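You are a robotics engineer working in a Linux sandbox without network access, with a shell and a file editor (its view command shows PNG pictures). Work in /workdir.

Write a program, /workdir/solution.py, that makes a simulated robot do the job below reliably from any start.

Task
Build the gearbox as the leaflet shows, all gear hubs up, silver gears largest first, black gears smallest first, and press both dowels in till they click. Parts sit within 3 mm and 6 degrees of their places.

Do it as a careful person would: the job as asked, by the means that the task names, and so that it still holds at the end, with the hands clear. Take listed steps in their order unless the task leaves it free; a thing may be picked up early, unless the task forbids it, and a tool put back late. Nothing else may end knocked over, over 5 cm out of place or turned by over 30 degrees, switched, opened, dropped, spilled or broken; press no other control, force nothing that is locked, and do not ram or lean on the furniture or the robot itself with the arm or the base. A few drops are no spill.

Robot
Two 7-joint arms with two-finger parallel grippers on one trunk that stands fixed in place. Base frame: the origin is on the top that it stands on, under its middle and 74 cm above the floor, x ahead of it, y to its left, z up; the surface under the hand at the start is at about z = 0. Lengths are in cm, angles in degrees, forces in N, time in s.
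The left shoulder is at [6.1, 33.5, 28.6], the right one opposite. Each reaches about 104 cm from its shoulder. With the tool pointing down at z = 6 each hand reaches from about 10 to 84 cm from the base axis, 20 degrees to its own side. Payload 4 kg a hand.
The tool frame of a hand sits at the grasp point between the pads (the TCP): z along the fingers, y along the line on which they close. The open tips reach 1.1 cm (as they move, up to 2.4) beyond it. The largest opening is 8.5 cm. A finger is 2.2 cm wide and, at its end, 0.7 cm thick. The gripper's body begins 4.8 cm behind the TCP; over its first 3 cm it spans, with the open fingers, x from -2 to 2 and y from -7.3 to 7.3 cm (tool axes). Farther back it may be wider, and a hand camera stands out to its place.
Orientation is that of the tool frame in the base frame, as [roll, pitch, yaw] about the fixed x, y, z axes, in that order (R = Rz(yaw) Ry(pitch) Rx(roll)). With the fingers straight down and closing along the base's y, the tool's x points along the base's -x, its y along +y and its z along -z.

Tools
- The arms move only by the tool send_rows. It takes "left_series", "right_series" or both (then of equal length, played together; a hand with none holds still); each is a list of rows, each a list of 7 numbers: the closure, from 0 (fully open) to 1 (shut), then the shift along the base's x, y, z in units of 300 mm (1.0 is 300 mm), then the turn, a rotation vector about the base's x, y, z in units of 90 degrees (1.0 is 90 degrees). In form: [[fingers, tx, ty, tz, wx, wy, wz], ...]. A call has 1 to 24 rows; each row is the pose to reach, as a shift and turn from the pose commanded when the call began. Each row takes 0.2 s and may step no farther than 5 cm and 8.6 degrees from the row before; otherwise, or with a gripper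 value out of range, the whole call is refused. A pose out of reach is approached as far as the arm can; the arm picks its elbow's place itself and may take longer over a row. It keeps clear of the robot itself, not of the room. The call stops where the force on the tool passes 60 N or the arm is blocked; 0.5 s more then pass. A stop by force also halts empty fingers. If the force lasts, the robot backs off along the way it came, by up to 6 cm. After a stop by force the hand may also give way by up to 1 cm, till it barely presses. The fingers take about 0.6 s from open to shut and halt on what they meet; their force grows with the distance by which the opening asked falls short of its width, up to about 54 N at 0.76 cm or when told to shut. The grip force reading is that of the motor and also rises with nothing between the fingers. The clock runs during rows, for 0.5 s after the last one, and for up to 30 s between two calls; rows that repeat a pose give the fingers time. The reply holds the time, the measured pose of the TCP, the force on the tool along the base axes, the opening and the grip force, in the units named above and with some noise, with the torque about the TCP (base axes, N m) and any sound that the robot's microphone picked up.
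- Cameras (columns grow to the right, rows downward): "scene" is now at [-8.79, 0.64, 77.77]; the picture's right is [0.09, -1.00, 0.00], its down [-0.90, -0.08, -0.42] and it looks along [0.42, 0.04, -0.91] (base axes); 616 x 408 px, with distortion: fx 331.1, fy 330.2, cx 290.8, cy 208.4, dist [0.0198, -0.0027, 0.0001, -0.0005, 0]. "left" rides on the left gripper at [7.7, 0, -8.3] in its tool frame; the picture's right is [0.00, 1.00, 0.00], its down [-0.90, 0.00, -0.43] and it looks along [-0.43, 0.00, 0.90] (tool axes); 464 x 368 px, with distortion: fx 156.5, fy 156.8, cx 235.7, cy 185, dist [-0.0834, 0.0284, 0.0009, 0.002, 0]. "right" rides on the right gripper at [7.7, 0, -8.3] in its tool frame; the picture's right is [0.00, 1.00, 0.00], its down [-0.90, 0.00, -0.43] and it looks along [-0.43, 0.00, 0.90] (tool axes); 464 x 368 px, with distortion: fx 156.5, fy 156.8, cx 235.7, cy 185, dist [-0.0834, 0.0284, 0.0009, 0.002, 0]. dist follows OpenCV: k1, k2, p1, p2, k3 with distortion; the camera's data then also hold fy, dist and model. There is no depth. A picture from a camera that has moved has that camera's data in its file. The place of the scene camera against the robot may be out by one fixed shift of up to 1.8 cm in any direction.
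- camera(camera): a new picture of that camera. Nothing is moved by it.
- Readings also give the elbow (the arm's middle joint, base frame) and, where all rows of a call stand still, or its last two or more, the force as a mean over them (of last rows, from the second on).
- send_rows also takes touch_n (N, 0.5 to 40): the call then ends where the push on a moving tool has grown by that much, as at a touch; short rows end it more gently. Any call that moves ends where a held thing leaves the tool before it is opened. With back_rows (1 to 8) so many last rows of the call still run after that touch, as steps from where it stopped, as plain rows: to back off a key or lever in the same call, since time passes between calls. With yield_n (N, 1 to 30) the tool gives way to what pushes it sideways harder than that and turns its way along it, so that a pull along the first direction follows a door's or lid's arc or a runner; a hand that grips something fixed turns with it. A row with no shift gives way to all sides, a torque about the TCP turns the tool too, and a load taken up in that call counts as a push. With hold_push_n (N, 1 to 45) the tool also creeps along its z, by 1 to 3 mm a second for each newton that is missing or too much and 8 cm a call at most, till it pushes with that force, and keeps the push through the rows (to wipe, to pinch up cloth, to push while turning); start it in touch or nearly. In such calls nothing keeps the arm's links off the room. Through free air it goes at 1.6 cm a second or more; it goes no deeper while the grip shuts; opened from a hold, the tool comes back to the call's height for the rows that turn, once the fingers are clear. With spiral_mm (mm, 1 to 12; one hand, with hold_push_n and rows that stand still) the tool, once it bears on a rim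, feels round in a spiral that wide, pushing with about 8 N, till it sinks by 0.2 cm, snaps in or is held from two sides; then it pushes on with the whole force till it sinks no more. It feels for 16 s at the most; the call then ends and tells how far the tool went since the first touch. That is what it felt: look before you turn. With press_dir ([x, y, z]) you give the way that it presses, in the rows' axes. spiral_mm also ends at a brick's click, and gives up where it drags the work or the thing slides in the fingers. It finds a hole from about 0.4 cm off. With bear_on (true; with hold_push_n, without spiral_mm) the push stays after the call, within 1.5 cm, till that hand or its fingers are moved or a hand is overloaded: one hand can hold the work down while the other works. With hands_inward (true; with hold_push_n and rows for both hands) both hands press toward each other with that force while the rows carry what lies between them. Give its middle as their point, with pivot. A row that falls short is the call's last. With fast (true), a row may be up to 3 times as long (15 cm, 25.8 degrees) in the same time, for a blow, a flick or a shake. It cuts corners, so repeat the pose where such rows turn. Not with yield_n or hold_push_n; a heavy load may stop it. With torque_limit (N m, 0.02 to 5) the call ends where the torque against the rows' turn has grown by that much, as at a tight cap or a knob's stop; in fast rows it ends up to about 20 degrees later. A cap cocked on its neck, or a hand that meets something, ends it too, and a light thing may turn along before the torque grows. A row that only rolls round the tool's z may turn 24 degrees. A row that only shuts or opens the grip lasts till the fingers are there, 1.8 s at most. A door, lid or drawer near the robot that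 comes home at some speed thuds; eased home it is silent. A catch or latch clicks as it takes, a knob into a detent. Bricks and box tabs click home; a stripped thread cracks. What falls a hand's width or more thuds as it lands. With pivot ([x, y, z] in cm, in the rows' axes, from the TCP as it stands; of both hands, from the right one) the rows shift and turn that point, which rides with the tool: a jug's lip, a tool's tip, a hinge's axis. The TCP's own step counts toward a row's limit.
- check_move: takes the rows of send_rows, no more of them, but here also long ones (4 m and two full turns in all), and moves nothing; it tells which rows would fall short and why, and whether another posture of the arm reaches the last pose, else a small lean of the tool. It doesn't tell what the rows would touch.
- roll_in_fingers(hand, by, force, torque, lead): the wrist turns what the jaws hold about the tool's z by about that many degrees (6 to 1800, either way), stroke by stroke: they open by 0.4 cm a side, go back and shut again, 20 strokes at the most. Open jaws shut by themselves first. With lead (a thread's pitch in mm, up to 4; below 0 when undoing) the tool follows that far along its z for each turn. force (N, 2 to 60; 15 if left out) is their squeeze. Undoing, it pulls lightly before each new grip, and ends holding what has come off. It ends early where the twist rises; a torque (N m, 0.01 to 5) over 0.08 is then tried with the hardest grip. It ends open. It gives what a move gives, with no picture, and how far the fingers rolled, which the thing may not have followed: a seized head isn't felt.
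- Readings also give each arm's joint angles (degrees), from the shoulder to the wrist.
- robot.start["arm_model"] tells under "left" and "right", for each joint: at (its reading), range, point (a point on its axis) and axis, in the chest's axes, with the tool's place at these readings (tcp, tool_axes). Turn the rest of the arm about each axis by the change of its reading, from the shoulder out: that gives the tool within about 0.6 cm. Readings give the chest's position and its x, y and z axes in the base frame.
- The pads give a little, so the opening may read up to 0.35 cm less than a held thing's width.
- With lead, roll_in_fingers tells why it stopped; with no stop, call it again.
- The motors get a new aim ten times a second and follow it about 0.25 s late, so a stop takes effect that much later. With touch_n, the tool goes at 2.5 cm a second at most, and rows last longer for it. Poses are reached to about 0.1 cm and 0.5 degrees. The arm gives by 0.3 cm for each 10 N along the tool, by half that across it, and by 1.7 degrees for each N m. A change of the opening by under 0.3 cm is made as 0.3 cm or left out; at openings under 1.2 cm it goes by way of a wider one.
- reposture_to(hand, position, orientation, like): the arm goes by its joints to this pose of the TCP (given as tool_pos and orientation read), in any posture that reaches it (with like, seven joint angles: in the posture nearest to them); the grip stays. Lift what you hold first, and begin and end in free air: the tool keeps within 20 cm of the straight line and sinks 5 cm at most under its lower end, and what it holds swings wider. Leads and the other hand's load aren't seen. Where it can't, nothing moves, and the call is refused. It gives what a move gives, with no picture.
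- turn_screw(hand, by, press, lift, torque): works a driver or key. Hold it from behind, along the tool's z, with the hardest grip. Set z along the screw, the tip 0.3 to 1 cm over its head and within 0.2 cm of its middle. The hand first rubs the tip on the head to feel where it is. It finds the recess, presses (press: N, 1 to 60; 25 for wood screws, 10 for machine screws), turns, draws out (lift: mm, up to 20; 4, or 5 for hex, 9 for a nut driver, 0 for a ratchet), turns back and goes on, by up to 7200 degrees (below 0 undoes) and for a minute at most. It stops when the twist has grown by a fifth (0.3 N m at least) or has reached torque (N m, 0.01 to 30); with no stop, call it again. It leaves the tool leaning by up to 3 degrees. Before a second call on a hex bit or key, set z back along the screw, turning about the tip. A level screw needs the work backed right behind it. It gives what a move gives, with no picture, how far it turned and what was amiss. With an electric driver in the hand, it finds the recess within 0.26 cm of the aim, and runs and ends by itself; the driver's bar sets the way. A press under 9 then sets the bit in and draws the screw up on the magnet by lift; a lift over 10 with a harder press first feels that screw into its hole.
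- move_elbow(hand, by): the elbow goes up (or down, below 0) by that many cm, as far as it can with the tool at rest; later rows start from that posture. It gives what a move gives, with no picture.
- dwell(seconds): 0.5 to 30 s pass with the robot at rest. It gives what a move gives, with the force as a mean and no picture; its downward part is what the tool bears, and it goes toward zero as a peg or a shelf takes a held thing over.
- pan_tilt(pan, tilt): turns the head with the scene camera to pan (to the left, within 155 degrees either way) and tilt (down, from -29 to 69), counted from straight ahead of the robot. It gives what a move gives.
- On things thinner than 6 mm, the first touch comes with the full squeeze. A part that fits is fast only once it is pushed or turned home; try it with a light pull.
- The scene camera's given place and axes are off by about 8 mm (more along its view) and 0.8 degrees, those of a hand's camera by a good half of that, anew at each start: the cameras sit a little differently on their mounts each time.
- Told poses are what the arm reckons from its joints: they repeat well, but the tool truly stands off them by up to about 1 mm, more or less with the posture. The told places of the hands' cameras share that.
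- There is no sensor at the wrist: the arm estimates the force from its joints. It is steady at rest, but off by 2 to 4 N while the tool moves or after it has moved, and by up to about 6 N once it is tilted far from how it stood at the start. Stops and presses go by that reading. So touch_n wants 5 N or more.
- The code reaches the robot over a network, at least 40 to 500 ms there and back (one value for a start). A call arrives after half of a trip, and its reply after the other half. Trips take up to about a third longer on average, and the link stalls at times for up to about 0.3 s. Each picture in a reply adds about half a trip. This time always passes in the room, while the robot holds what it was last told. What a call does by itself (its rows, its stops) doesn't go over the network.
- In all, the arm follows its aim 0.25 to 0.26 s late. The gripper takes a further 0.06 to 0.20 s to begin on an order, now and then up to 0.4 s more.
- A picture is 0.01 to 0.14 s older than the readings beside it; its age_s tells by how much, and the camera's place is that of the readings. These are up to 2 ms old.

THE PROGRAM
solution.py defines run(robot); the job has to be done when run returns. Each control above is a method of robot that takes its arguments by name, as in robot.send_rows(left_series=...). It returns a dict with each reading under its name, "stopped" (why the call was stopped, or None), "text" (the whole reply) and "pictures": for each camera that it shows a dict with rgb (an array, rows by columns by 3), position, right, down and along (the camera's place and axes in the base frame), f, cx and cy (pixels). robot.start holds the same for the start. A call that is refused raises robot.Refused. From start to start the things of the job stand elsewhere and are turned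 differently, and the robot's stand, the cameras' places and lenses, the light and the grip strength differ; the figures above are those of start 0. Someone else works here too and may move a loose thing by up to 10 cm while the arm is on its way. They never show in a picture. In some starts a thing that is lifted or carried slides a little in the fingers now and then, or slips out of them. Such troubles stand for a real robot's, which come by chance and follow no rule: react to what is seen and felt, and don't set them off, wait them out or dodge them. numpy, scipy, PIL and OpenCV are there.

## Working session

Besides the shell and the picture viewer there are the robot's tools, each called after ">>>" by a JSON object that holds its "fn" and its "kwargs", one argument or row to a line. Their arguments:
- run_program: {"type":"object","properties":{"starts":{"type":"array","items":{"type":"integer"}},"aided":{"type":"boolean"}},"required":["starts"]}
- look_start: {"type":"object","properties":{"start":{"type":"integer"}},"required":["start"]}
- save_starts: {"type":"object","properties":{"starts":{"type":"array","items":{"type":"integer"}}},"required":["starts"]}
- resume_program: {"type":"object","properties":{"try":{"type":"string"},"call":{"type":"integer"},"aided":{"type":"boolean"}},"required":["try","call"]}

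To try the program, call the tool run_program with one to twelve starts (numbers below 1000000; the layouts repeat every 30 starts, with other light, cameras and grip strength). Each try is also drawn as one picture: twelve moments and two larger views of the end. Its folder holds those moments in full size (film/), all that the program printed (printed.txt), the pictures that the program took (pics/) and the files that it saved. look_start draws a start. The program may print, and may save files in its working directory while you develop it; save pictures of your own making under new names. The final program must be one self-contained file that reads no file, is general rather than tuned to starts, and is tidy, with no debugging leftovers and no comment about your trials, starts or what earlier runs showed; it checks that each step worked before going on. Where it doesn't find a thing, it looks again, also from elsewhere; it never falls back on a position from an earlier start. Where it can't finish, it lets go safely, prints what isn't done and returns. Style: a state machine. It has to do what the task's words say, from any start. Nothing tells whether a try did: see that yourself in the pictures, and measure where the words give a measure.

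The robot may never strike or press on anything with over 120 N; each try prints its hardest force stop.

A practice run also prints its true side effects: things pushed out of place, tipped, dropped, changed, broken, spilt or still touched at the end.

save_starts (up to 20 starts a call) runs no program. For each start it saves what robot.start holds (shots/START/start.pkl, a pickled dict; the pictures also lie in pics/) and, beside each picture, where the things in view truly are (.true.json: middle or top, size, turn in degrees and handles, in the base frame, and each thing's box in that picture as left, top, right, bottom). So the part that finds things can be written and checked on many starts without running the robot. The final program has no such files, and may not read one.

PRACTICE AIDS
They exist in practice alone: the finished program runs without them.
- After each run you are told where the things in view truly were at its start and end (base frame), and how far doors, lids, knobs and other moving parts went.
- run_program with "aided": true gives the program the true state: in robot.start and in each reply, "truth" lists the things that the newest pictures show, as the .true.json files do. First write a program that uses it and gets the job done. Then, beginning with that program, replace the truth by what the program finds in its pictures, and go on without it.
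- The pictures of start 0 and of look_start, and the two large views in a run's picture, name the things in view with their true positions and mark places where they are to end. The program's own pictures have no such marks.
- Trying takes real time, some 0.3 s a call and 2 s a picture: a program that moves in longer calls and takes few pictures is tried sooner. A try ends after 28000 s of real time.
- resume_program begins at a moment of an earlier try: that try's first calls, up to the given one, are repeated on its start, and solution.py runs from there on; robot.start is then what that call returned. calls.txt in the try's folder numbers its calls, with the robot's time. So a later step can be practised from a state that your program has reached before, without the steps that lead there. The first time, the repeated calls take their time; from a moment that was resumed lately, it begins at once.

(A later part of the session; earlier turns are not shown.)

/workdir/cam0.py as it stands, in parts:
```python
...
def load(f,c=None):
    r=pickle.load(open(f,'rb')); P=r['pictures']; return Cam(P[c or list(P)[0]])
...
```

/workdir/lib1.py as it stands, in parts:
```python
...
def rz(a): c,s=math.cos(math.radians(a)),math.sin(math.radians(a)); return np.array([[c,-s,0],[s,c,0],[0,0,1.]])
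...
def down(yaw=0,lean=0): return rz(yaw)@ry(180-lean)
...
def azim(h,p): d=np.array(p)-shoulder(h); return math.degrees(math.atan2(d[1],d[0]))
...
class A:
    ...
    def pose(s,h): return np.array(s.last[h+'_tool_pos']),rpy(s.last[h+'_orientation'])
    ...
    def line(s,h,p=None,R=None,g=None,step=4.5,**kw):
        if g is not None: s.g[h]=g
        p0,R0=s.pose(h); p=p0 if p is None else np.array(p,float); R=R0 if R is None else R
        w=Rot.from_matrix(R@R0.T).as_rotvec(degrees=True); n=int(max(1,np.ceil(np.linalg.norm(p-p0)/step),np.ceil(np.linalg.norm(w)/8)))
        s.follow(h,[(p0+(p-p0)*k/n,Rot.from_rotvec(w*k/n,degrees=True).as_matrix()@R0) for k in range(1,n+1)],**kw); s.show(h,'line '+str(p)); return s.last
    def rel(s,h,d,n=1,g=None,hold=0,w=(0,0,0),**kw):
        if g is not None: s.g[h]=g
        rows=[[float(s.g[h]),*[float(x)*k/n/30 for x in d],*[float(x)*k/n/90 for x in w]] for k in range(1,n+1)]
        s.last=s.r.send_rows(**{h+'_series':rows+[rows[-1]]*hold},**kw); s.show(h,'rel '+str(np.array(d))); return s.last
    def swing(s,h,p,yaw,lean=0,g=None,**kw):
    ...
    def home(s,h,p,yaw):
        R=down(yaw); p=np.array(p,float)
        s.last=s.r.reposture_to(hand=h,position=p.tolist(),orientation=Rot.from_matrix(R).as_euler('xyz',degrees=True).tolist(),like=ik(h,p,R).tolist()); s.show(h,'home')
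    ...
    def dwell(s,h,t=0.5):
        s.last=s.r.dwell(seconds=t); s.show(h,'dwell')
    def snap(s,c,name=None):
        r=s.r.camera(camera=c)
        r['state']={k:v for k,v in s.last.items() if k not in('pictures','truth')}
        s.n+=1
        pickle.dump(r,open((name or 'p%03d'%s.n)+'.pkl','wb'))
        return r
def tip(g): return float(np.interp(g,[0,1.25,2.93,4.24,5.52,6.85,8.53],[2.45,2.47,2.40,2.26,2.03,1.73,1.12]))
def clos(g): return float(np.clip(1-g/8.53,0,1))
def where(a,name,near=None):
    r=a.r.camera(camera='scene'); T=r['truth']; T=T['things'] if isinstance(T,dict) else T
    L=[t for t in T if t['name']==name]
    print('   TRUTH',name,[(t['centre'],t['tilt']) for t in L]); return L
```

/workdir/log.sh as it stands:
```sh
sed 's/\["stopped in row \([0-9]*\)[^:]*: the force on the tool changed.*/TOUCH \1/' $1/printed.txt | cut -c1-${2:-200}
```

>>> {"fn": "run_program", "kwargs": {
  "starts": [0],
  "aided": true
}}

```text
start 0: the program ran to its end; ended at 67 s after 44 calls; force stops 0; side effects: gb dowel1 is still touched; picture: runs/013_start0/film.png
truly, at the start (base frame, cm): black mainshaft middle [39.5, -19.3, 6.7], turned -108.0 degrees; silver layshaft middle [37.9, -24.0, 6.0], turned -108.0 degrees; short kick spindle middle [26.5, -29.1, 3.8], turned 76.0 degrees; largest silver gear middle [32.8, 23.9, 0.8], turned 77.0 degrees; large silver gear middle [45.9, 39.0, 0.8], turned 89.0 degrees; medium silver gear middle [28.7, 32.0, 0.8], turned 136.0 degrees; small silver gear middle [42.2, 47.6, 0.8], turned 39.0 degrees; small black gear middle [18.0, 4.7, 0.8], turned -166.0 degrees; medium black gear middle [7.5, 15.9, 0.8], turned 87.0 degrees; large black gear middle [28.6, 44.3, 0.8], turned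 79.0 degrees; kick pinion middle [14.5, -35.1, 0.8], turned -96.0 degrees; kick ratchet middle [51.8, -39.9, 0.5], turned -113.0 degrees; sealed bearing middle [22.3, -1.9, 0.5], turned -7.0 degrees; sealed bearing middle [42.7, 2.6, 0.5], turned -165.0 degrees; hollow dowel middle [23.5, -12.8, 0.6], turned 56.0 degrees; hollow dowel middle [48.4, -25.2, 0.6], turned 124.0 degrees
truly, at the end (base frame, cm): black mainshaft middle [39.5, -19.3, 6.7], turned -108.0 degrees; silver layshaft middle [37.9, -24.0, 6.0], turned -108.0 degrees; short kick spindle middle [26.5, -29.1, 3.8], turned 76.0 degrees; largest silver gear middle [32.8, 23.9, 0.8], turned 77.0 degrees; large silver gear middle [45.9, 39.0, 0.8], turned 89.0 degrees; medium silver gear middle [28.7, 32.0, 0.8], turned 136.0 degrees; small silver gear middle [42.2, 47.6, 0.8], turned 39.0 degrees; small black gear middle [18.0, 4.7, 0.8], turned -166.0 degrees; medium black gear middle [7.5, 15.9, 0.8], turned 87.0 degrees; large black gear middle [28.6, 44.3, 0.8], turned 79.0 degrees; kick pinion middle [14.5, -35.1, 0.8], turned -96.0 degrees; kick ratchet middle [51.8, -39.9, 0.5], turned -113.0 degrees; sealed bearing middle [22.3, -1.9, 0.5], turned -7.0 degrees; sealed bearing middle [42.7, 2.6, 0.5], turned -165.0 degrees; hollow dowel middle [28.1, 5.0, 7.4], turned 180.0 degrees; hollow dowel middle [48.4, -25.2, 0.6], turned 124.0 degrees
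0.6], 90)]
31.3 r swing [ 30.   -23.99  22.  ] -90 0 -> [ 30.02 -23.96  21.92] [-90.    0.1] F [0.5, 0.1, 0.6] gap 1.2 53.8 j [-9, 0, -30, 124, 0, 55, 70] 
35.1 r line [ 30.   -23.99  20.  ] -> [ 29.97 -24.04  20.03] [-90.1 -90. ] F [2.1, -3.1, 0.9] gap 1.2 53.8 j [-61, 62, -25, 127, -40, 71, 168] 
   TRUTH hollow dowel [([29.9, -22.0, 21.2], 180), ([48.4, -25.2, 0.6], 90)]
43.0 l swing [ 30.   -22.    33.92] 180 0 -> [ 29.99 -21.98  33.94] [179.9  -0.1] F [-0.8, 0.6, 0.2] gap 2.6 0.1 j [61, 44, -18, 36, 13, 100, -72] 
44.5 l line [ 30.   -22.    26.92] -> [ 30.06 -21.94  26.89] [179.9   0. ] F [-1.6, 0.9, 0.8] gap 2.6 0.0 j [59, 44, -18, 49, 13, 88, -73] 
47.0 l line [ 30.   -22.    23.92] -> [ 29.95 -22.07  23.99] [179.9   0. ] F [-1.8, 0.8, 2.1] gap 2.6 0.1 j [58, 45, -20, 54, 14, 83, -74] 
49.1 l rel [0 0 0] -> [ 29.95 -22.06  23.99] [179.9   0. ] F [-1.9, 1.2, 2.1] gap 1.2 53.7 j [58, 45, -20, 54, 14, 84, -74] 
49.1 r  -> [ 29.97 -24.04  20.03] [-90. -90.] F [1.8, -3.6, 1.4] gap 1.2 53.2 j [-61, 62, -25, 127, -40, 71, 168] 
50.9 r rel [0 0 0] -> [ 29.97 -24.04  20.03] [-90. -90.] F [1.8, -3.6, 1.5] gap 2.65 0.0 j [-61, 62, -25, 127, -40, 71, 168] 
52.2 r line [ 30.   -30.99  20.  ] -> [ 30.02 -31.03  19.97] [-90.1 -90. ] F [4.1, -3.9, 2.2] gap 2.65 0.0 j [-71, 63, -28, 118, -30, 79, 157] 
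   TRUTH hollow dowel [([29.9, -22.1, 21.2], 180), ([48.4, -25.2, 0.6], 90)]
54.4 r line [ 30.   -38.99  25.  ] -> [ 30.   -38.96  25.09] [-89.8 -44.9] F [2.6, -2.2, 0.4] gap 2.65 0.1 j [-71, 22, -29, 113, -22, 80, 142] 
58.8 r swing [ 30 -60  32] 150 0 -> [ 29.95 -60.    31.89] [150.   -0.3] F [-1.4, -1.3, -1.2] gap 2.65 0.1 j [-68, 8, -22, 96, 3, 76, 15] 
62.1 l swing [28.16  5.05 18.17] 90 0 -> [28.18  5.03 18.15] [90.  -0.1] F [-2.2, -0.4, 0.9] gap 1.2 54.3 j [15, 23, -48, 112, 20, 54, 17] 
64.0 l line [28.16  5.05 10.67] -> [28.09  5.01 10.66] [90.1 -0.1] F [-2.3, 1.3, 0.6] gap 1.2 53.2 j [22, 30, -40, 119, 29, 41, 9] 
   TRUTH hollow dowel [([28.0, 5.0, 7.9], 179), ([48.4, -25.2, 0.6], 90)]
66.2 l rel [ 0.   0.  -1.8] -> [28.17  5.04 10.21] [90.1 -0. ] F [-1.4, 2.3, 1.4] gap 1.2 53.8 j [22, 31, -40, 119, 30, 40, 8] ["stopped in row 7 (left hand): the force on the tool changed by as much as was asked; the commanded pose now lies on the row's line, as far along as the tool got"]
67.2 l dwell -> [28.17  5.04 10.21] [90.1 -0.1] F [-1.5, 2.2, 0.8] gap 1.2 53.6 j [22, 31, -40, 119, 30, 40, 8] 
   TRUTH hollow dowel [([28.1, 5.0, 7.4], 179), ([48.4, -25.2, 0.6], 90)]
```

```bash
cd /workdir; sh log.sh runs/013_start0 260; tail -3 runs/013_start0/calls.txt
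```

```text
   TRUTH hollow dowel [([23.5, -12.8, 0.6], 90), ([48.4, -25.2, 0.6], 90)]
31.3 r swing [ 30.   -23.99  22.  ] -90 0 -> [ 30.02 -23.96  21.92] [-90.    0.1] F [0.5, 0.1, 0.6] gap 1.2 53.8 j [-9, 0, -30, 124, 0, 55, 70] 
35.1 r line [ 30.   -23.99  20.  ] -> [ 29.97 -24.04  20.03] [-90.1 -90. ] F [2.1, -3.1, 0.9] gap 1.2 53.8 j [-61, 62, -25, 127, -40, 71, 168] 
   TRUTH hollow dowel [([29.9, -22.0, 21.2], 180), ([48.4, -25.2, 0.6], 90)]
43.0 l swing [ 30.   -22.    33.92] 180 0 -> [ 29.99 -21.98  33.94] [179.9  -0.1] F [-0.8, 0.6, 0.2] gap 2.6 0.1 j [61, 44, -18, 36, 13, 100, -72] 
44.5 l line [ 30.   -22.    26.92] -> [ 30.06 -21.94  26.89] [179.9   0. ] F [-1.6, 0.9, 0.8] gap 2.6 0.0 j [59, 44, -18, 49, 13, 88, -73] 
47.0 l line [ 30.   -22.    23.92] -> [ 29.95 -22.07  23.99] [179.9   0. ] F [-1.8, 0.8, 2.1] gap 2.6 0.1 j [58, 45, -20, 54, 14, 83, -74] 
49.1 l rel [0 0 0] -> [ 29.95 -22.06  23.99] [179.9   0. ] F [-1.9, 1.2, 2.1] gap 1.2 53.7 j [58, 45, -20, 54, 14, 84, -74] 
49.1 r  -> [ 29.97 -24.04  20.03] [-90. -90.] F [1.8, -3.6, 1.4] gap 1.2 53.2 j [-61, 62, -25, 127, -40, 71, 168] 
50.9 r rel [0 0 0] -> [ 29.97 -24.04  20.03] [-90. -90.] F [1.8, -3.6, 1.5] gap 2.65 0.0 j [-61, 62, -25, 127, -40, 71, 168] 
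52.2 r line [ 30.   -30.99  20.  ] -> [ 30.02 -31.03  19.97] [-90.1 -90. ] F [4.1, -3.9, 2.2] gap 2.65 0.0 j [-71, 63, -28, 118, -30, 79, 157] 
   TRUTH hollow dowel [([29.9, -22.1, 21.2], 180), ([48.4, -25.2, 0.6], 90)]
54.4 r line [ 30.   -38.99  25.  ] -> [ 30.   -38.96  25.09] [-89.8 -44.9] F [2.6, -2.2, 0.4] gap 2.65 0.1 j [-71, 22, -29, 113, -22, 80, 142] 
58.8 r swing [ 30 -60  32] 150 0 -> [ 29.95 -60.    31.89] [150.   -0.3] F [-1.4, -1.3, -1.2] gap 2.65 0.1 j [-68, 8, -22, 96, 3, 76, 15] 
62.1 l swing [28.16  5.05 18.17] 90 0 -> [28.18  5.03 18.15] [90.  -0.1] F [-2.2, -0.4, 0.9] gap 1.2 54.3 j [15, 23, -48, 112, 20, 54, 17] 
64.0 l line [28.16  5.05 10.67] -> [28.09  5.01 10.66] [90.1 -0.1] F [-2.3, 1.3, 0.6] gap 1.2 53.2 j [22, 30, -40, 119, 29, 41, 9] 
   TRUTH hollow dowel [([28.0, 5.0, 7.9], 179), ([48.4, -25.2, 0.6], 90)]
66.2 l rel [ 0.   0.  -1.8] -> [28.17  5.04 10.21] [90.1 -0. ] F [-1.4, 2.3, 1.4] gap 1.2 53.8 j [22, 31, -40, 119, 30, 40, 8] TOUCH 7
67.2 l dwell -> [28.17  5.04 10.21] [90.1 -0.1] F [-1.5, 2.2, 0.8] gap 1.2 53.6 j [22, 31, -40, 119, 30, 40, 8] 
   TRUTH hollow dowel [([28.1, 5.0, 7.4], 179), ([48.4, -25.2, 0.6], 90)]
42 67.2 s dwell
43 67.3 s camera
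44 67.4 s camera
```

```bash
cd /workdir; cp lib1.py solution.py; cat >> solution.py <<'E'
def run(robot):
    robot.start=robot.dwell(seconds=.5)
    a=A(robot); b='left'
    a.rel(b,(0,0,0),n=5,hold_push_n=10); where(a,'hollow dowel')
    a.rel(b,(0,0,0),n=10,hold_push_n=20); where(a,'hollow dowel')
    a.rel(b,(0,0,0),n=10,hold_push_n=20,spiral_mm=4); where(a,'hollow dowel'); a.snap(b)
    a.rel(b,(0,0,0),n=10,hold_push_n=40); where(a,'hollow dowel'); a.snap(b)
E
python3 - <<'E'
import pickle,numpy as np
s=pickle.load(open('shots/0/start.pkl','rb'))
for k,v in s['arm_model']['right'].items(): print(k,v)
E
```

```text
at [42.72, 16.94, -1.23, 74.82, 0.34, 88.25, 136.05]
range [[-175.0, 175.0], [-126.0, 126.0], [-175.0, 175.0], [2.0, 145.0], [-175.0, 175.0], [-117.0, 117.0], [-175.0, 175.0]]
point [[6.0, -33.0, -12.83], [6.36, -33.39, 0.0], [11.3, -29.71, 20.13], [15.36, -25.09, 40.26], [29.93, -10.18, 39.62], [37.55, -2.83, 39.3], [37.53, -2.81, 22.55]]
axis [[0.0, 0.0, 1.0], [-0.6784, 0.7347, 0.0], [-0.2141, -0.1976, -0.9566], [-0.6933, 0.7206, 0.0063], [-0.7202, -0.6931, 0.0306], [-0.6934, 0.7205, 0.0004], [0.0003, -0.0003, 1.0]]
slides [False, False, False, False, False, False, False]
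tcp [37.52, -2.81, 8.35]
tool_axes [[-1.0, 0.0008, 0.0003], [0.0008, 1.0, 0.0003], [-0.0003, 0.0003, -1.0]]
```

>>> {"fn": "resume_program", "kwargs": {
  "try": "013_start0",
  "call": 44,
  "aided": true
}}

```text
start 0: the program ran to its end; ended at 88 s after 11 calls; force stops 0; side effects: gb dowel1 is still touched; picture: runs/014_start0/film.png
truly, at the start (base frame, cm): black mainshaft middle [39.5, -19.3, 6.7], turned -108.0 degrees; silver layshaft middle [37.9, -24.0, 6.0], turned -108.0 degrees; short kick spindle middle [26.5, -29.1, 3.8], turned 76.0 degrees; largest silver gear middle [32.8, 23.9, 0.8], turned 77.0 degrees; large silver gear middle [45.9, 39.0, 0.8], turned 89.0 degrees; medium silver gear middle [28.7, 32.0, 0.8], turned 136.0 degrees; small silver gear middle [42.2, 47.6, 0.8], turned 39.0 degrees; small black gear middle [18.0, 4.7, 0.8], turned -166.0 degrees; medium black gear middle [7.5, 15.9, 0.8], turned 87.0 degrees; large black gear middle [28.6, 44.3, 0.8], turned 79.0 degrees; kick pinion middle [14.5, -35.1, 0.8], turned -96.0 degrees; kick ratchet middle [51.8, -39.9, 0.5], turned -113.0 degrees; sealed bearing middle [22.3, -1.9, 0.5], turned -7.0 degrees; sealed bearing middle [42.7, 2.6, 0.5], turned -165.0 degrees; hollow dowel middle [23.5, -12.8, 0.6], turned 56.0 degrees; hollow dowel middle [48.4, -25.2, 0.6], turned 124.0 degrees
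truly, at the end (base frame, cm): black mainshaft middle [39.5, -19.3, 6.7], turned -108.0 degrees; silver layshaft middle [37.9, -24.0, 6.0], turned -108.0 degrees; short kick spindle middle [26.5, -29.1, 3.8], turned 76.0 degrees; largest silver gear middle [32.8, 23.9, 0.8], turned 77.0 degrees; large silver gear middle [45.9, 39.0, 0.8], turned 89.0 degrees; medium silver gear middle [28.7, 32.0, 0.8], turned 136.0 degrees; small silver gear middle [42.2, 47.6, 0.8], turned 39.0 degrees; small black gear middle [18.0, 4.7, 0.8], turned -166.0 degrees; medium black gear middle [7.5, 15.9, 0.8], turned 87.0 degrees; large black gear middle [28.6, 44.3, 0.8], turned 79.0 degrees; kick pinion middle [14.5, -35.1, 0.8], turned -96.0 degrees; kick ratchet middle [51.8, -39.9, 0.5], turned -113.0 degrees; sealed bearing middle [22.3, -1.9, 0.5], turned -7.0 degrees; sealed bearing middle [42.7, 2.6, 0.5], turned -165.0 degrees; hollow dowel middle [28.4, 5.1, 6.9], turned -178.0 degrees; hollow dowel middle [48.4, -25.2, 0.6], turned 124.0 degrees
70.1 l rel [0 0 0] -> [28.21  5.05 10.22] [90.1 -0. ] F [-2.8, 4.1, 11.4] gap 1.2 53.8 j [22, 31, -40, 119, 30, 40, 8] 
   TRUTH hollow dowel [([28.1, 5.0, 7.4], 179), ([48.4, -25.2, 0.6], 90)]
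72.8 l rel [0 0 0] -> [28.22  5.05 10.21] [90.1 -0.1] F [-2.1, 6.0, 18.7] gap 1.2 53.4 j [23, 31, -39, 119, 30, 40, 8] 
   TRUTH hollow dowel [([28.1, 5.0, 7.4], 179), ([48.4, -25.2, 0.6], 90)]
85.2 l rel [0 0 0] -> [28.6   5.13  9.73] [90.3  2. ] F [-1.4, 1.8, 0.6] gap 1.2 54.1 j [23, 33, -39, 116, 29, 43, 10] ['the left tool went since the first touch: [0.39, 0.08, -0.5]', 'stopped in row 10 (left hand): it sank and bears again, or is held from two sides; the commanded pose is now the measured one']
   TRUTH hollow dowel [([28.5, 5.2, 7.0], 177), ([48.4, -25.2, 0.6], 90)]
88.0 l rel [0 0 0] -> [28.53  4.96  8.71] [90.2  1.7] F [-6.8, 4.8, 40.3] gap 1.2 53.2 j [24, 34, -37, 117, 30, 41, 8] 
   TRUTH hollow dowel [([28.4, 5.1, 6.9], 177), ([48.4, -25.2, 0.6], 90)]
```

```bash
cd /workdir; cat > s1.py <<'E'
import cv2,numpy as np,glob,pickle
fs=sorted(glob.glob('runs/013_start0/p*.pkl'))+sorted(glob.glob('runs/014_start0/p*.pkl'))
print(len(fs))
def im(f):
    r=pickle.load(open(f,'rb')); p=list(r['pictures'].values())[0]['rgb'][...,::-1]
    return p
L=[]
for i in (1,3,6,7,11,14,15,16):
    p=im(fs[i]); L.append(cv2.resize(p[110:330,122:342],None,fx=1.6,fy=1.6,interpolation=cv2.INTER_CUBIC))
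cv2.imwrite('v/a.png',np.vstack([np.hstack(L[:4]),np.hstack(L[4:])]))
E
python3 s1.py
```

```text
18
```

View /workdir/v/a.png

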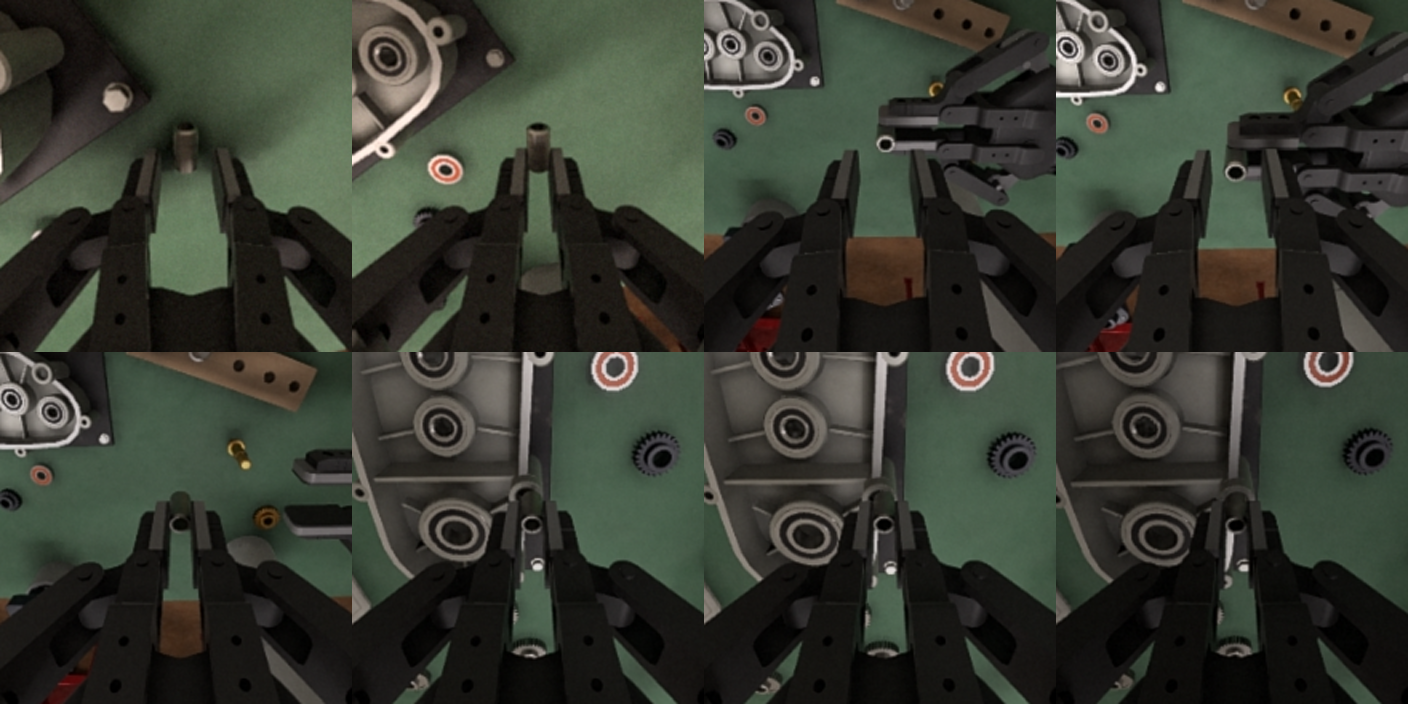

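```bash
cd /workdir; cp lib1.py solution.py; cat >> solution.py <<'E'
def run(robot):
    robot.start=robot.dwell(seconds=.5)
    a=A(robot); b='left'
    a.rel(b,(0,0,0),g=clos(2.4),hold=3); where(a,'hollow dowel')
    a.line(b,(28.41,5.21,8.1+2.45+1.0),down(90)); a.snap(b); a.rel(b,(0,0,0),g=1,hold=3); a.snap(b)
    a.rel(b,(0,0,-1.5),n=12,touch_n=8); where(a,'hollow dowel')
    for f in (10,15,20,25,30,35,40,45):
        a.rel(b,(0,0,0),n=10,hold_push_n=f); where(a,'hollow dowel')
    a.rel(b,(0,0,4),n=2); a.snap(b)
E
tail -2 runs/014_start0/calls.txt
```

```text
54 88.1 s camera
55 88.2 s camera
```

>>> {"fn": "resume_program", "kwargs": {
  "try": "014_start0",
  "call": 55,
  "aided": true
}}

```text
start 0: the program ran to its end; ended at 119 s after 27 calls; force stops 0; side effects: gb dowel1 is still touched; picture: runs/015_start0/film.png
truly, at the start (base frame, cm): black mainshaft middle [39.5, -19.3, 6.7], turned -108.0 degrees; silver layshaft middle [37.9, -24.0, 6.0], turned -108.0 degrees; short kick spindle middle [26.5, -29.1, 3.8], turned 76.0 degrees; largest silver gear middle [32.8, 23.9, 0.8], turned 77.0 degrees; large silver gear middle [45.9, 39.0, 0.8], turned 89.0 degrees; medium silver gear middle [28.7, 32.0, 0.8], turned 136.0 degrees; small silver gear middle [42.2, 47.6, 0.8], turned 39.0 degrees; small black gear middle [18.0, 4.7, 0.8], turned -166.0 degrees; medium black gear middle [7.5, 15.9, 0.8], turned 87.0 degrees; large black gear middle [28.6, 44.3, 0.8], turned 79.0 degrees; kick pinion middle [14.5, -35.1, 0.8], turned -96.0 degrees; kick ratchet middle [51.8, -39.9, 0.5], turned -113.0 degrees; sealed bearing middle [22.3, -1.9, 0.5], turned -7.0 degrees; sealed bearing middle [42.7, 2.6, 0.5], turned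 -165.0 degrees; hollow dowel middle [23.5, -12.8, 0.6], turned 56.0 degrees; hollow dowel middle [48.4, -25.2, 0.6], turned 124.0 degrees
truly, at the end (base frame, cm): black mainshaft middle [39.5, -19.3, 6.7], turned -108.0 degrees; silver layshaft middle [37.9, -24.0, 6.0], turned -108.0 degrees; short kick spindle middle [26.5, -29.1, 3.8], turned 76.0 degrees; largest silver gear middle [32.8, 23.9, 0.8], turned 77.0 degrees; large silver gear middle [45.9, 39.0, 0.8], turned 89.0 degrees; medium silver gear middle [28.7, 32.0, 0.8], turned 136.0 degrees; small silver gear middle [42.2, 47.6, 0.8], turned 39.0 degrees; small black gear middle [18.0, 4.7, 0.8], turned -166.0 degrees; medium black gear middle [7.5, 15.9, 0.8], turned 87.0 degrees; large black gear middle [28.6, 44.3, 0.8], turned 79.0 degrees; kick pinion middle [14.5, -35.1, 0.8], turned -96.0 degrees; kick ratchet middle [51.8, -39.9, 0.5], turned -113.0 degrees; sealed bearing middle [22.3, -1.9, 0.5], turned -7.0 degrees; sealed bearing middle [42.7, 2.6, 0.5], turned -165.0 degrees; hollow dowel middle [28.3, 5.4, 9.1], turned -178.0 degrees; hollow dowel middle [48.4, -25.2, 0.6], turned 124.0 degrees
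91.5 l rel [0 0 0] -> [28.52  4.96  8.71] [90.2  1.6] F [-1.6, 2.0, 3.5] gap 2.44 0.1 j [24, 34, -37, 118, 30, 41, 8] 
   TRUTH hollow dowel [([28.4, 5.1, 6.9], 177), ([48.4, -25.2, 0.6], 90)]
92.6 l line [28.41  5.21 11.55] -> [28.38  5.45 10.05] [90.2  0.4] F [-1.0, 0.1, -0.8] gap 2.44 0.1 j [22, 31, -39, 119, 30, 40, 9] 
94.5 l rel [0 0 0] -> [28.42  5.44 10.07] [90.2  0.4] F [-0.1, -0.2, -0.1] gap 1.2 54.0 j [22, 31, -39, 119, 30, 40, 9] 
96.0 l rel [ 0.   0.  -1.5] -> [28.42  5.44 10.07] [90.2  0.4] F [-0.7, -0.1, -0.4] gap 1.2 53.9 j [22, 31, -39, 119, 30, 40, 9] ["stopped in row 4 (left hand): the force on the tool changed by as much as was asked; the commanded pose now lies on the row's line, as far along as the tool got"]
   TRUTH hollow dowel [([28.4, 5.1, 6.9], 178), ([48.4, -25.2, 0.6], 90)]
98.7 l rel [0 0 0] -> [28.42  5.43 10.07] [90.2  0.4] F [-2.2, 2.0, 10.0] gap 1.2 53.4 j [22, 31, -39, 119, 30, 40, 10] 
   TRUTH hollow dowel [([28.4, 5.1, 6.9], 178), ([48.4, -25.2, 0.6], 90)]
101.4 l rel [0 0 0] -> [28.43  5.43 10.07] [90.1  0.4] F [-2.9, 3.1, 14.9] gap 1.2 53.4 j [22, 31, -39, 119, 30, 40, 10] 
   TRUTH hollow dowel [([28.4, 5.1, 6.9], 178), ([48.4, -25.2, 0.6], 90)]
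104.1 l rel [0 0 0] -> [28.43  5.43 10.06] [90.1  0.3] F [-3.6, 3.7, 19.8] gap 1.2 53.4 j [23, 31, -38, 119, 30, 40, 9] 
   TRUTH hollow dowel [([28.4, 5.1, 6.9], 177), ([48.4, -25.2, 0.6], 90)]
106.8 l rel [0 0 0] -> [28.45  5.43 10.05] [90.1  0.2] F [-4.1, 3.8, 24.5] gap 1.2 53.4 j [22, 31, -38, 119, 30, 40, 9] 
   TRUTH hollow dowel [([28.4, 5.1, 6.9], 177), ([48.4, -25.2, 0.6], 90)]
109.5 l rel [0 0 0] -> [28.47  5.39  9.94] [90.2  0.1] F [-4.1, 4.7, 30.2] gap 1.2 53.5 j [23, 31, -38, 119, 30, 40, 9] 
   TRUTH hollow dowel [([28.4, 5.1, 6.9], 177), ([48.4, -25.2, 0.6], 90)]
112.2 l rel [0 0 0] -> [28.46  5.27  8.87] [90.1 -0. ] F [-2.0, 4.5, 29.4] gap 1.2 53.8 j [24, 32, -37, 120, 31, 38, 8] 
   TRUTH hollow dowel [([28.4, 5.1, 6.9], 177), ([48.4, -25.2, 0.6], 90)]
114.9 l rel [0 0 0] -> [28.46  5.27  8.67] [90.1 -0. ] F [-3.6, 6.8, 44.0] gap 1.2 53.9 j [24, 32, -37, 120, 32, 37, 8] 
   TRUTH hollow dowel [([28.4, 5.1, 6.9], 177), ([48.4, -25.2, 0.6], 90)]
117.6 l rel [0 0 0] -> [28.46  5.28  8.67] [90.1 -0.1] F [-4.6, 6.1, 47.0] gap 1.2 53.8 j [24, 32, -37, 120, 32, 37, 8] 
   TRUTH hollow dowel [([28.4, 5.1, 6.9], 177), ([48.4, -25.2, 0.6], 90)]
118.7 l rel [0 0 4] -> [28.35  5.57 10.9 ] [90.2  0.4] F [-0.9, 1.7, -1.4] gap 1.2 53.9 j [22, 30, -39, 119, 28, 42, 11]
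```

```bash
cd /workdir; cp lib1.py solution.py; cat >> solution.py <<'E'
def run(robot):
    robot.start=robot.dwell(seconds=.5)
    a=A(robot); b='left'
    a.rel(b,(0,0,0),g=clos(2.4),hold=3)
    a.rel(b,(0,0,5),n=2,hold=3)
    a.line(b,(28.41,5.21,8.1+2.45+1.0),down(90),hold=3); a.snap(b); a.rel(b,(0,0,0),g=1,hold=3); a.snap(b)
    a.rel(b,(0,0,-1.5),n=12,touch_n=8); where(a,'hollow dowel')
    for f in (10,15,20,25,30,35,40,45):
        a.rel(b,(0,0,0),n=10,hold_push_n=f)
    where(a,'hollow dowel')
    a.rel(b,(0,0,4),n=2); a.snap(b)
E
```

```text
(no output)
```

>>> {"fn": "resume_program", "kwargs": {
  "try": "014_start0",
  "call": 55,
  "aided": true
}}

```text
start 0: the program ran to its end; ended at 122 s after 20 calls; force stops 0; side effects: none; picture: runs/016_start0/film.png
truly, at the start (base frame, cm): black mainshaft middle [39.5, -19.3, 6.7], turned -108.0 degrees; silver layshaft middle [37.9, -24.0, 6.0], turned -108.0 degrees; short kick spindle middle [26.5, -29.1, 3.8], turned 76.0 degrees; largest silver gear middle [32.8, 23.9, 0.8], turned 77.0 degrees; large silver gear middle [45.9, 39.0, 0.8], turned 89.0 degrees; medium silver gear middle [28.7, 32.0, 0.8], turned 136.0 degrees; small silver gear middle [42.2, 47.6, 0.8], turned 39.0 degrees; small black gear middle [18.0, 4.7, 0.8], turned -166.0 degrees; medium black gear middle [7.5, 15.9, 0.8], turned 87.0 degrees; large black gear middle [28.6, 44.3, 0.8], turned 79.0 degrees; kick pinion middle [14.5, -35.1, 0.8], turned -96.0 degrees; kick ratchet middle [51.8, -39.9, 0.5], turned -113.0 degrees; sealed bearing middle [22.3, -1.9, 0.5], turned -7.0 degrees; sealed bearing middle [42.7, 2.6, 0.5], turned -165.0 degrees; hollow dowel middle [23.5, -12.8, 0.6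], turned 56.0 degrees; hollow dowel middle [48.4, -25.2, 0.6], turned 124.0 degrees
truly, at the end (base frame, cm): black mainshaft middle [39.5, -19.3, 6.7], turned -108.0 degrees; silver layshaft middle [37.9, -24.0, 6.0], turned -108.0 degrees; short kick spindle middle [26.5, -29.1, 3.8], turned 76.0 degrees; largest silver gear middle [32.8, 23.9, 0.8], turned 77.0 degrees; large silver gear middle [45.9, 39.0, 0.8], turned 89.0 degrees; medium silver gear middle [28.7, 32.0, 0.8], turned 136.0 degrees; small silver gear middle [42.2, 47.6, 0.8], turned 39.0 degrees; small black gear middle [18.0, 4.7, 0.8], turned -166.0 degrees; medium black gear middle [7.5, 15.9, 0.8], turned 87.0 degrees; large black gear middle [28.6, 44.3, 0.8], turned 79.0 degrees; kick pinion middle [14.5, -35.1, 0.8], turned -96.0 degrees; kick ratchet middle [51.8, -39.9, 0.5], turned -113.0 degrees; sealed bearing middle [22.3, -1.9, 0.5], turned -7.0 degrees; sealed bearing middle [42.7, 2.6, 0.5], turned -165.0 degrees; hollow dowel middle [28.4, 5.1, 6.9], turned -178.0 degrees; hollow dowel middle [48.4, -25.2, 0.6], turned 124.0 degrees
91.5 l rel [0 0 0] -> [28.54  4.97  8.7 ] [90.2  1.6] F [-1.5, 2.1, 3.5] gap 2.44 0.1 j [24, 34, -37, 118, 30, 41, 8] 
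93.1 l rel [0 0 5] -> [28.52  5.21 12.24] [90.3  2.1] F [-1.3, 0.0, -0.7] gap 2.44 0.0 j [21, 30, -41, 115, 26, 47, 13] 
94.5 l line [28.41  5.21 11.55] -> [28.43  5.19 11.53] [90.2 -0. ] F [-0.7, 0.8, 2.9] gap 2.44 0.1 j [21, 29, -40, 118, 28, 42, 11] 
96.4 l rel [0 0 0] -> [28.43  5.19 11.52] [90.2 -0. ] F [-0.7, 0.7, 2.9] gap 0.0 38.9 j [21, 29, -40, 118, 28, 42, 11] 
99.5 l rel [ 0.   0.  -1.5] -> [28.41  5.19 10.52] [90.2  0.1] F [-1.7, 1.0, 2.4] gap 0.0 39.3 j [22, 30, -39, 119, 29, 41, 10] ["stopped in row 12 (left hand): the force on the tool changed by as much as was asked; the commanded pose now lies on the row's line, as far along as the tool got"]
   TRUTH hollow dowel [([28.4, 5.1, 6.9], 177), ([48.4, -25.2, 0.6], 90)]
102.2 l rel [0 0 0] -> [28.4   5.18 10.52] [90.2  0.1] F [-2.9, 2.2, 9.4] gap 0.0 43.7 j [22, 30, -39, 119, 29, 41, 10] 
104.8 l rel [0 0 0] -> [28.4   5.18 10.51] [90.2  0.1] F [-4.0, 3.7, 17.0] gap 0.0 43.7 j [23, 30, -39, 119, 29, 41, 10] 
107.3 l rel [0 0 0] -> [28.4   5.18 10.51] [90.2  0.1] F [-4.3, 4.3, 19.5] gap 0.0 43.9 j [23, 30, -39, 119, 29, 41, 9] 
109.9 l rel [0 0 0] -> [28.4   5.18 10.5 ] [90.2  0.1] F [-4.9, 5.1, 24.7] gap 0.0 43.6 j [23, 30, -39, 119, 29, 41, 9] 
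112.5 l rel [0 0 0] -> [28.41  5.18 10.5 ] [90.2  0.2] F [-5.7, 6.3, 29.8] gap 0.0 44.1 j [23, 30, -39, 119, 29, 41, 9] 
115.1 l rel [0 0 0] -> [28.41  5.17 10.49] [90.2  0.2] F [-6.3, 7.0, 34.7] gap 0.0 43.9 j [23, 30, -39, 119, 29, 41, 9] 
117.7 l rel [0 0 0] -> [28.41  5.16 10.48] [90.2  0.2] F [-6.8, 8.0, 39.9] gap 0.0 43.6 j [23, 30, -39, 119, 29, 41, 9] 
120.3 l rel [0 0 0] -> [28.42  5.15 10.47] [90.2  0.2] F [-7.3, 8.8, 44.6] gap 0.0 44.2 j [23, 30, -38, 119, 29, 41, 9] 
   TRUTH hollow dowel [([28.4, 5.1, 6.9], 176), ([48.4, -25.2, 0.6], 90)]
121.4 l rel [0 0 4] -> [28.45  5.22 12.76] [90.3  0. ] F [-1.2, 0.7, -0.3] gap 0.0 38.9 j [20, 28, -41, 117, 26, 44, 12]
```

```bash
cd /workdir; ls runs/016_start0 runs/016_start0/film; sed -n 34,44p runs/013_start0/calls.txt; cat > s1.py <<'E'
import cv2,numpy as np,glob,pickle
fs=sorted(glob.glob('runs/016_start0/p*.pkl'))
L=[]
for f in fs:
    r=pickle.load(open(f,'rb')); p=list(r['pictures'].values())[0]['rgb'][...,::-1]
    L.append(cv2.resize(p[150:250,182:282],None,fx=4.5,fy=4.5,interpolation=cv2.INTER_CUBIC))
cv2.imwrite('v/a.png',(255*(np.hstack(L)/255)**.7).astype(np.uint8))
print(r['truth'].keys() if isinstance(r['truth'],dict) else '')
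E
python3 s1.py
```

```text
runs/016_start0:
calls.txt
film
film.png
p001.pkl
p002.pkl
p003.pkl
pics
printed.txt
solution.py

runs/016_start0/film:
00_88s.png
01_93s.png
02_93s.png
03_99s.png
04_100s.png
05_100s.png
06_107s.png
07_107s.png
08_115s.png
09_120s.png
10_120s.png
11_122s.png
34 58.8 s send_rows
35 58.9 s camera
36 62.1 s send_rows
37 62.2 s camera
38 64.0 s send_rows
39 64.1 s camera
40 64.2 s camera
41 66.2 s send_rows
42 67.2 s dwell
43 67.3 s camera
44 67.4 s camera
```

View /workdir/v/a.png

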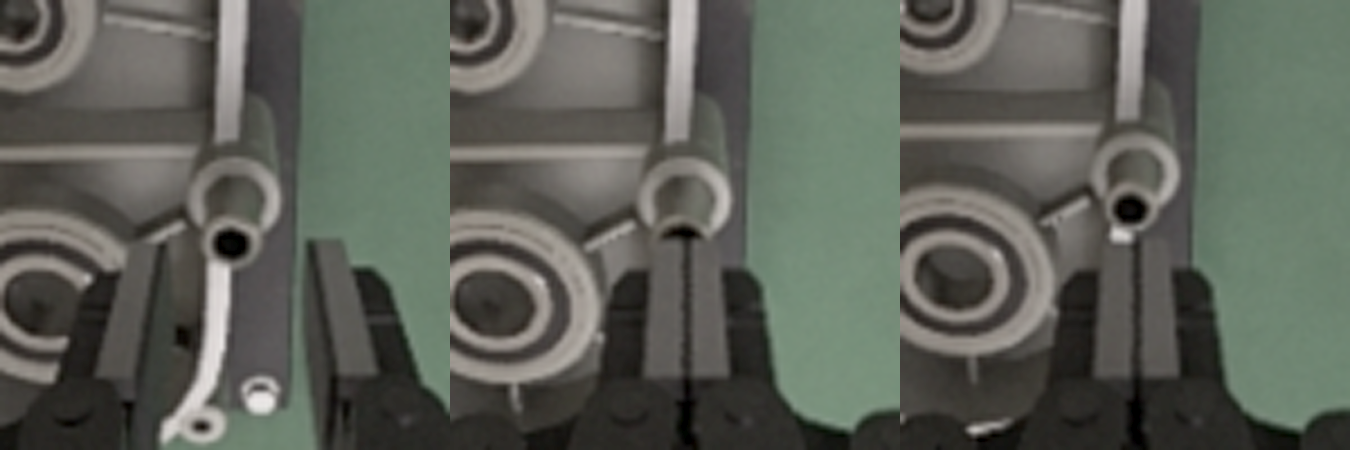

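```bash
cd /workdir; cp lib1.py solution.py; cat >> solution.py <<'E'
def run(robot):
    robot.start=robot.dwell(seconds=.5)
    a=A(robot); b='left'
    a.line(b,(28.45,5.2,10.7),down(90),hold=4); where(a,'hollow dowel')
    a.rel(b,(0,0,-1.5),n=12,touch_n=8); where(a,'hollow dowel')
    for f in (10,15,20):
        a.rel(b,(0,0,0),n=10,hold_push_n=f)
    where(a,'hollow dowel')
    a.rel(b,(0,0,0.6),n=2,hold=2)
    a.rel(b,(0,0,0),g=clos(2.4),hold=3)
    a.rel(b,(0,0,4),n=2,hold=3); where(a,'hollow dowel')
    a.line(b,(28.41,5.21,8.1+2.45+1.0),down(90),hold=3); a.snap(b); a.rel(b,(0,0,0),g=1,hold=3)
    a.rel(b,(0,0,-3),n=12,touch_n=8); where(a,'hollow dowel')
    for k in range(9):
        a.rel(b,(0,0,-.25),n=1,hold=2)
        if a.last['stopped']: break
    where(a,'hollow dowel')
    a.rel(b,(0,0,4),n=2); a.snap(b)
E
```

```text
(no output)
```

>>> {"fn": "resume_program", "kwargs": {
  "try": "013_start0",
  "call": 38,
  "aided": true
}}

```text
start 0: the program ran to its end; ended at 99 s after 30 calls; force stops 0; side effects: none; picture: runs/017_start0/film.png
truly, at the start (base frame, cm): black mainshaft middle [39.5, -19.3, 6.7], turned -108.0 degrees; silver layshaft middle [37.9, -24.0, 6.0], turned -108.0 degrees; short kick spindle middle [26.5, -29.1, 3.8], turned 76.0 degrees; largest silver gear middle [32.8, 23.9, 0.8], turned 77.0 degrees; large silver gear middle [45.9, 39.0, 0.8], turned 89.0 degrees; medium silver gear middle [28.7, 32.0, 0.8], turned 136.0 degrees; small silver gear middle [42.2, 47.6, 0.8], turned 39.0 degrees; small black gear middle [18.0, 4.7, 0.8], turned -166.0 degrees; medium black gear middle [7.5, 15.9, 0.8], turned 87.0 degrees; large black gear middle [28.6, 44.3, 0.8], turned 79.0 degrees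; kick pinion middle [14.5, -35.1, 0.8], turned -96.0 degrees; kick ratchet middle [51.8, -39.9, 0.5], turned -113.0 degrees; sealed bearing middle [22.3, -1.9, 0.5], turned -7.0 degrees; sealed bearing middle [42.7, 2.6, 0.5], turned -165.0 degrees; hollow dowel middle [23.5, -12.8, 0.6], turned 56.0 degrees; hollow dowel middle [48.4, -25.2, 0.6], turned 124.0 degrees
truly, at the end (base frame, cm): black mainshaft middle [39.5, -19.3, 6.7], turned -108.0 degrees; silver layshaft middle [37.9, -24.0, 6.0], turned -108.0 degrees; short kick spindle middle [26.5, -29.1, 3.8], turned 76.0 degrees; largest silver gear middle [32.8, 23.9, 0.8], turned 77.0 degrees; large silver gear middle [45.9, 39.0, 0.8], turned 89.0 degrees; medium silver gear middle [28.7, 32.0, 0.8], turned 136.0 degrees; small silver gear middle [42.2, 47.6, 0.8], turned 39.0 degrees; small black gear middle [18.0, 4.7, 0.8], turned -166.0 degrees; medium black gear middle [7.5, 15.9, 0.8], turned 87.0 degrees; large black gear middle [28.6, 44.3, 0.8], turned 79.0 degrees; kick pinion middle [14.5, -35.1, 0.8], turned -96.0 degrees; kick ratchet middle [51.8, -39.9, 0.5], turned -113.0 degrees; sealed bearing middle [22.3, -1.9, 0.5], turned -7.0 degrees; sealed bearing middle [42.7, 2.6, 0.5], turned -165.0 degrees; hollow dowel middle [28.4, 5.1, 6.4], turned 180.0 degrees; hollow dowel middle [48.4, -25.2, 0.6], turned 124.0 degrees
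el [([28.4, 5.2, 7.0], 178), ([48.4, -25.2, 0.6], 90)]
78.5 l rel [0.  0.  0.6] -> [28.48  5.21  9.81] [90.1 -0. ] F [-2.3, 2.5, 4.7] gap 1.2 53.8 j [23, 31, -38, 119, 31, 39, 8] 
80.1 l rel [0 0 0] -> [28.49  5.2   9.69] [90.1 -0. ] F [-2.0, 1.8, 2.3] gap 2.44 0.1 j [23, 31, -38, 120, 31, 39, 8] 
81.7 l rel [0 0 4] -> [28.51  5.23 13.62] [90.1 -0. ] F [-3.0, 0.5, 0.2] gap 2.44 0.1 j [19, 27, -43, 117, 26, 46, 12] 
   TRUTH hollow dowel [([28.4, 5.2, 7.0], 178), ([48.4, -25.2, 0.6], 90)]
83.2 l line [28.41  5.21 11.55] -> [28.37  5.28 11.61] [90.1 -0.1] F [-0.9, 0.9, 2.1] gap 2.44 0.0 j [21, 29, -41, 118, 28, 42, 11] 
85.1 l rel [0 0 0] -> [28.37  5.27 11.61] [90.1 -0.1] F [-1.0, 0.9, 2.1] gap 0.0 38.5 j [21, 29, -41, 118, 28, 42, 11] 
86.9 l rel [ 0  0 -3] -> [28.41  5.24 10.6 ] [90.1 -0.1] F [-1.2, 0.3, 3.8] gap 0.0 38.4 j [22, 30, -40, 119, 29, 41, 10] ["stopped in row 6 (left hand): the force on the tool changed by as much as was asked; the commanded pose now lies on the row's line, as far along as the tool got"]
   TRUTH hollow dowel [([28.4, 5.2, 7.0], 178), ([48.4, -25.2, 0.6], 90)]
88.2 l rel [ 0.    0.   -0.25] -> [28.41  5.24 10.6 ] [90.1 -0.1] F [-1.7, 1.2, 8.3] gap 0.0 38.5 j [22, 30, -40, 119, 29, 41, 10] 
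89.4 l rel [ 0.    0.   -0.25] -> [28.41  5.21 10.59] [90.1 -0.1] F [-2.8, 2.2, 15.7] gap 0.0 43.8 j [22, 30, -40, 119, 29, 41, 10] 
90.6 l rel [ 0.    0.   -0.25] -> [28.43  5.12 10.57] [90.1 -0.2] F [-3.6, 1.7, 20.1] gap 0.0 44.0 j [22, 30, -39, 119, 29, 41, 9] 
91.8 l rel [ 0.    0.   -0.25] -> [28.42  5.11 10.56] [90.  -0.1] F [-4.7, 3.3, 27.9] gap 0.0 43.6 j [22, 30, -39, 119, 29, 41, 9] 
93.0 l rel [ 0.    0.   -0.25] -> [28.43  5.09 10.52] [90.  -0.1] F [-4.9, 4.1, 32.1] gap 0.0 44.2 j [22, 30, -39, 119, 30, 41, 9] 
94.2 l rel [ 0.    0.   -0.25] -> [28.43  5.1  10.53] [90. -0.] F [-6.0, 5.4, 38.3] gap 0.0 43.7 j [22, 30, -39, 119, 30, 41, 9] 
95.3 l rel [ 0.    0.   -0.25] -> [28.39  5.13 10.24] [90.  0.] F [-7.6, 6.0, 37.1] gap 0.0 43.8 j [23, 31, -39, 119, 30, 40, 9] 
96.5 l rel [ 0.    0.   -0.25] -> [28.39  5.15 10.05] [90.1  0. ] F [-7.8, 6.7, 40.1] gap 0.0 43.4 j [23, 31, -39, 119, 30, 40, 9] ['heard: snap']
97.7 l rel [ 0.    0.   -0.25] -> [28.39  5.15 10.04] [90. -0.] F [-8.5, 7.8, 46.5] gap 0.0 43.8 j [23, 31, -39, 119, 30, 40, 8] 
   TRUTH hollow dowel [([28.4, 5.1, 6.4], 178), ([48.4, -25.2, 0.6], 90)]
98.8 l rel [0 0 4] -> [28.43  5.24 12.45] [90.1 -0.1] F [-2.8, 0.6, -0.1] gap 0.0 38.7 j [20, 28, -41, 118, 27, 44, 12]
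```

```bash
cd /workdir; sh log.sh runs/017_start0 200 | head -9
```

```text
66.7 l line [28.45  5.2  10.7 ] -> [28.46  5.25 10.75] [90.1 -0. ] F [-2.8, 1.6, -0.6] gap 1.2 53.9 j [22, 30, -40, 119, 30, 41, 9] 
   TRUTH hollow dowel [([28.4, 5.2, 8.0], 180), ([48.4, -25.2, 0.6], 90)]
69.1 l rel [ 0.   0.  -1.5] -> [28.49  5.21  9.99] [90.1 -0. ] F [-1.8, 2.5, 2.1] gap 1.2 53.6 j [23, 31, -39, 119, 31, 40, 8] TOUCH 9
   TRUTH hollow dowel [([28.4, 5.2, 7.2], 178), ([48.4, -25.2, 0.6], 90)]
71.8 l rel [0 0 0] -> [28.5   5.21  9.93] [90.1 -0. ] F [-2.7, 3.6, 9.6] gap 1.2 53.2 j [23, 31, -39, 119, 31, 40, 8] 
74.4 l rel [0 0 0] -> [28.5   5.21  9.88] [90.1  0. ] F [-3.4, 4.5, 14.9] gap 1.2 53.6 j [23, 31, -39, 119, 31, 40, 8] 
77.0 l rel [0 0 0] -> [28.48  5.21  9.81] [90.1  0.1] F [-4.1, 5.6, 19.8] gap 1.2 53.6 j [23, 31, -38, 119, 31, 39, 8] 
   TRUTH hollow dowel [([28.4, 5.2, 7.0], 178), ([48.4, -25.2, 0.6], 90)]
78.5 l rel [0.  0.  0.6] -> [28.48  5.21  9.81] [90.1 -0. ] F [-2.3, 2.5, 4.7] gap 1.2 53.8 j [23, 31, -38, 119, 31, 39, 8] 
```

```bash
cd /workdir; cp lib1.py solution.py; cat >> solution.py <<'E'
def run(robot):
    a=A(robot); a.verbose=False
    a.home('left',(30,60,32),-150); a.home('right',(30,-60,32),150)
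    h='right'; K=np.array([33.494-1.632,-2.726-4.46,0])
    c=np.array([26.5,-29.1,0]); yaw=-90
    a.swing(h,c+[0,0,24],yaw,g=clos(3.5)); a.snap(h); a.line(h,c+[0,0,14],down(yaw),hold=2); a.snap(h); a.line(h,c+[0,0,5.5+2.45],down(yaw),hold=3); a.snap(h); a.verbose=True
    a.rel(h,(0,0,0),g=1,hold=3); a.snap(h); a.line(h,c+[0,0,11],down(yaw)); a.snap(h); a.line(h,c+[0,0,16],down(yaw))
    a.line(h,K+[0,0,16],down(yaw)); a.snap(h); a.line(h,K+[0,0,12.8],down(yaw),hold=3); a.snap(h); where(a,'short kick spindle')
    a.rel(h,(0,0,-3),n=12,touch_n=8); a.rel(h,(0,0,0),n=6,hold_push_n=15); where(a,'short kick spindle')
    a.rel(h,(0,0,.4),hold=1); a.rel(h,(0,0,0),g=clos(3),hold=2); a.rel(h,(0,0,6),n=2,hold=2); a.snap(h); where(a,'short kick spindle')
    for name,c,D,lean,yaw0,H in (('kick pinion',(14.5,-35.1,0),3.7,30,None,1.6),('kick ratchet',(51.8,-39.9,0),2.8,0,None,1.0)):
        c=np.array(c,float); yaw=azim(h,c)+180; R=down(yaw,lean)
        T=c+[0,0,.12+1.1*math.sin(math.radians(lean))]+(rz(yaw)[:,0]*.5 if lean else 0); p=T-R[:,2]*tip(D)
        a.verbose=False; a.line(h,a.pose(h)[0]*[1,1,0]+[0,0,20]); a.swing(h,p+[0,0,14],yaw,lean,g=clos(D+1.6)); a.snap(h); a.line(h,p+[0,0,4],R,hold=2); a.snap(h); a.line(h,p,R,hold=3); a.snap(h); a.verbose=True
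        a.rel(h,(0,0,0),g=1,hold=3); a.snap(h); off=R.T@(c-a.pose(h)[0]); a.line(h,p+[0,0,4],R); a.snap(h); a.line(h,p+[0,0,14],R)
        R=down(-90,lean); q=K+[0,0,10.6]-R@off
        a.swing(h,q+[0,0,4],-90,lean); a.line(h,q,R,hold=3); a.snap(h)
        a.rel(h,(0,0,-6.5),n=20,touch_n=8); where(a,name); a.snap(h)
        a.rel(h,(0,0,0),g=clos(D+1),hold=2); where(a,name); a.rel(h,(0,0,9),n=3,hold=2); a.snap(h); where(a,name)
E
```

```text
(no output)
```

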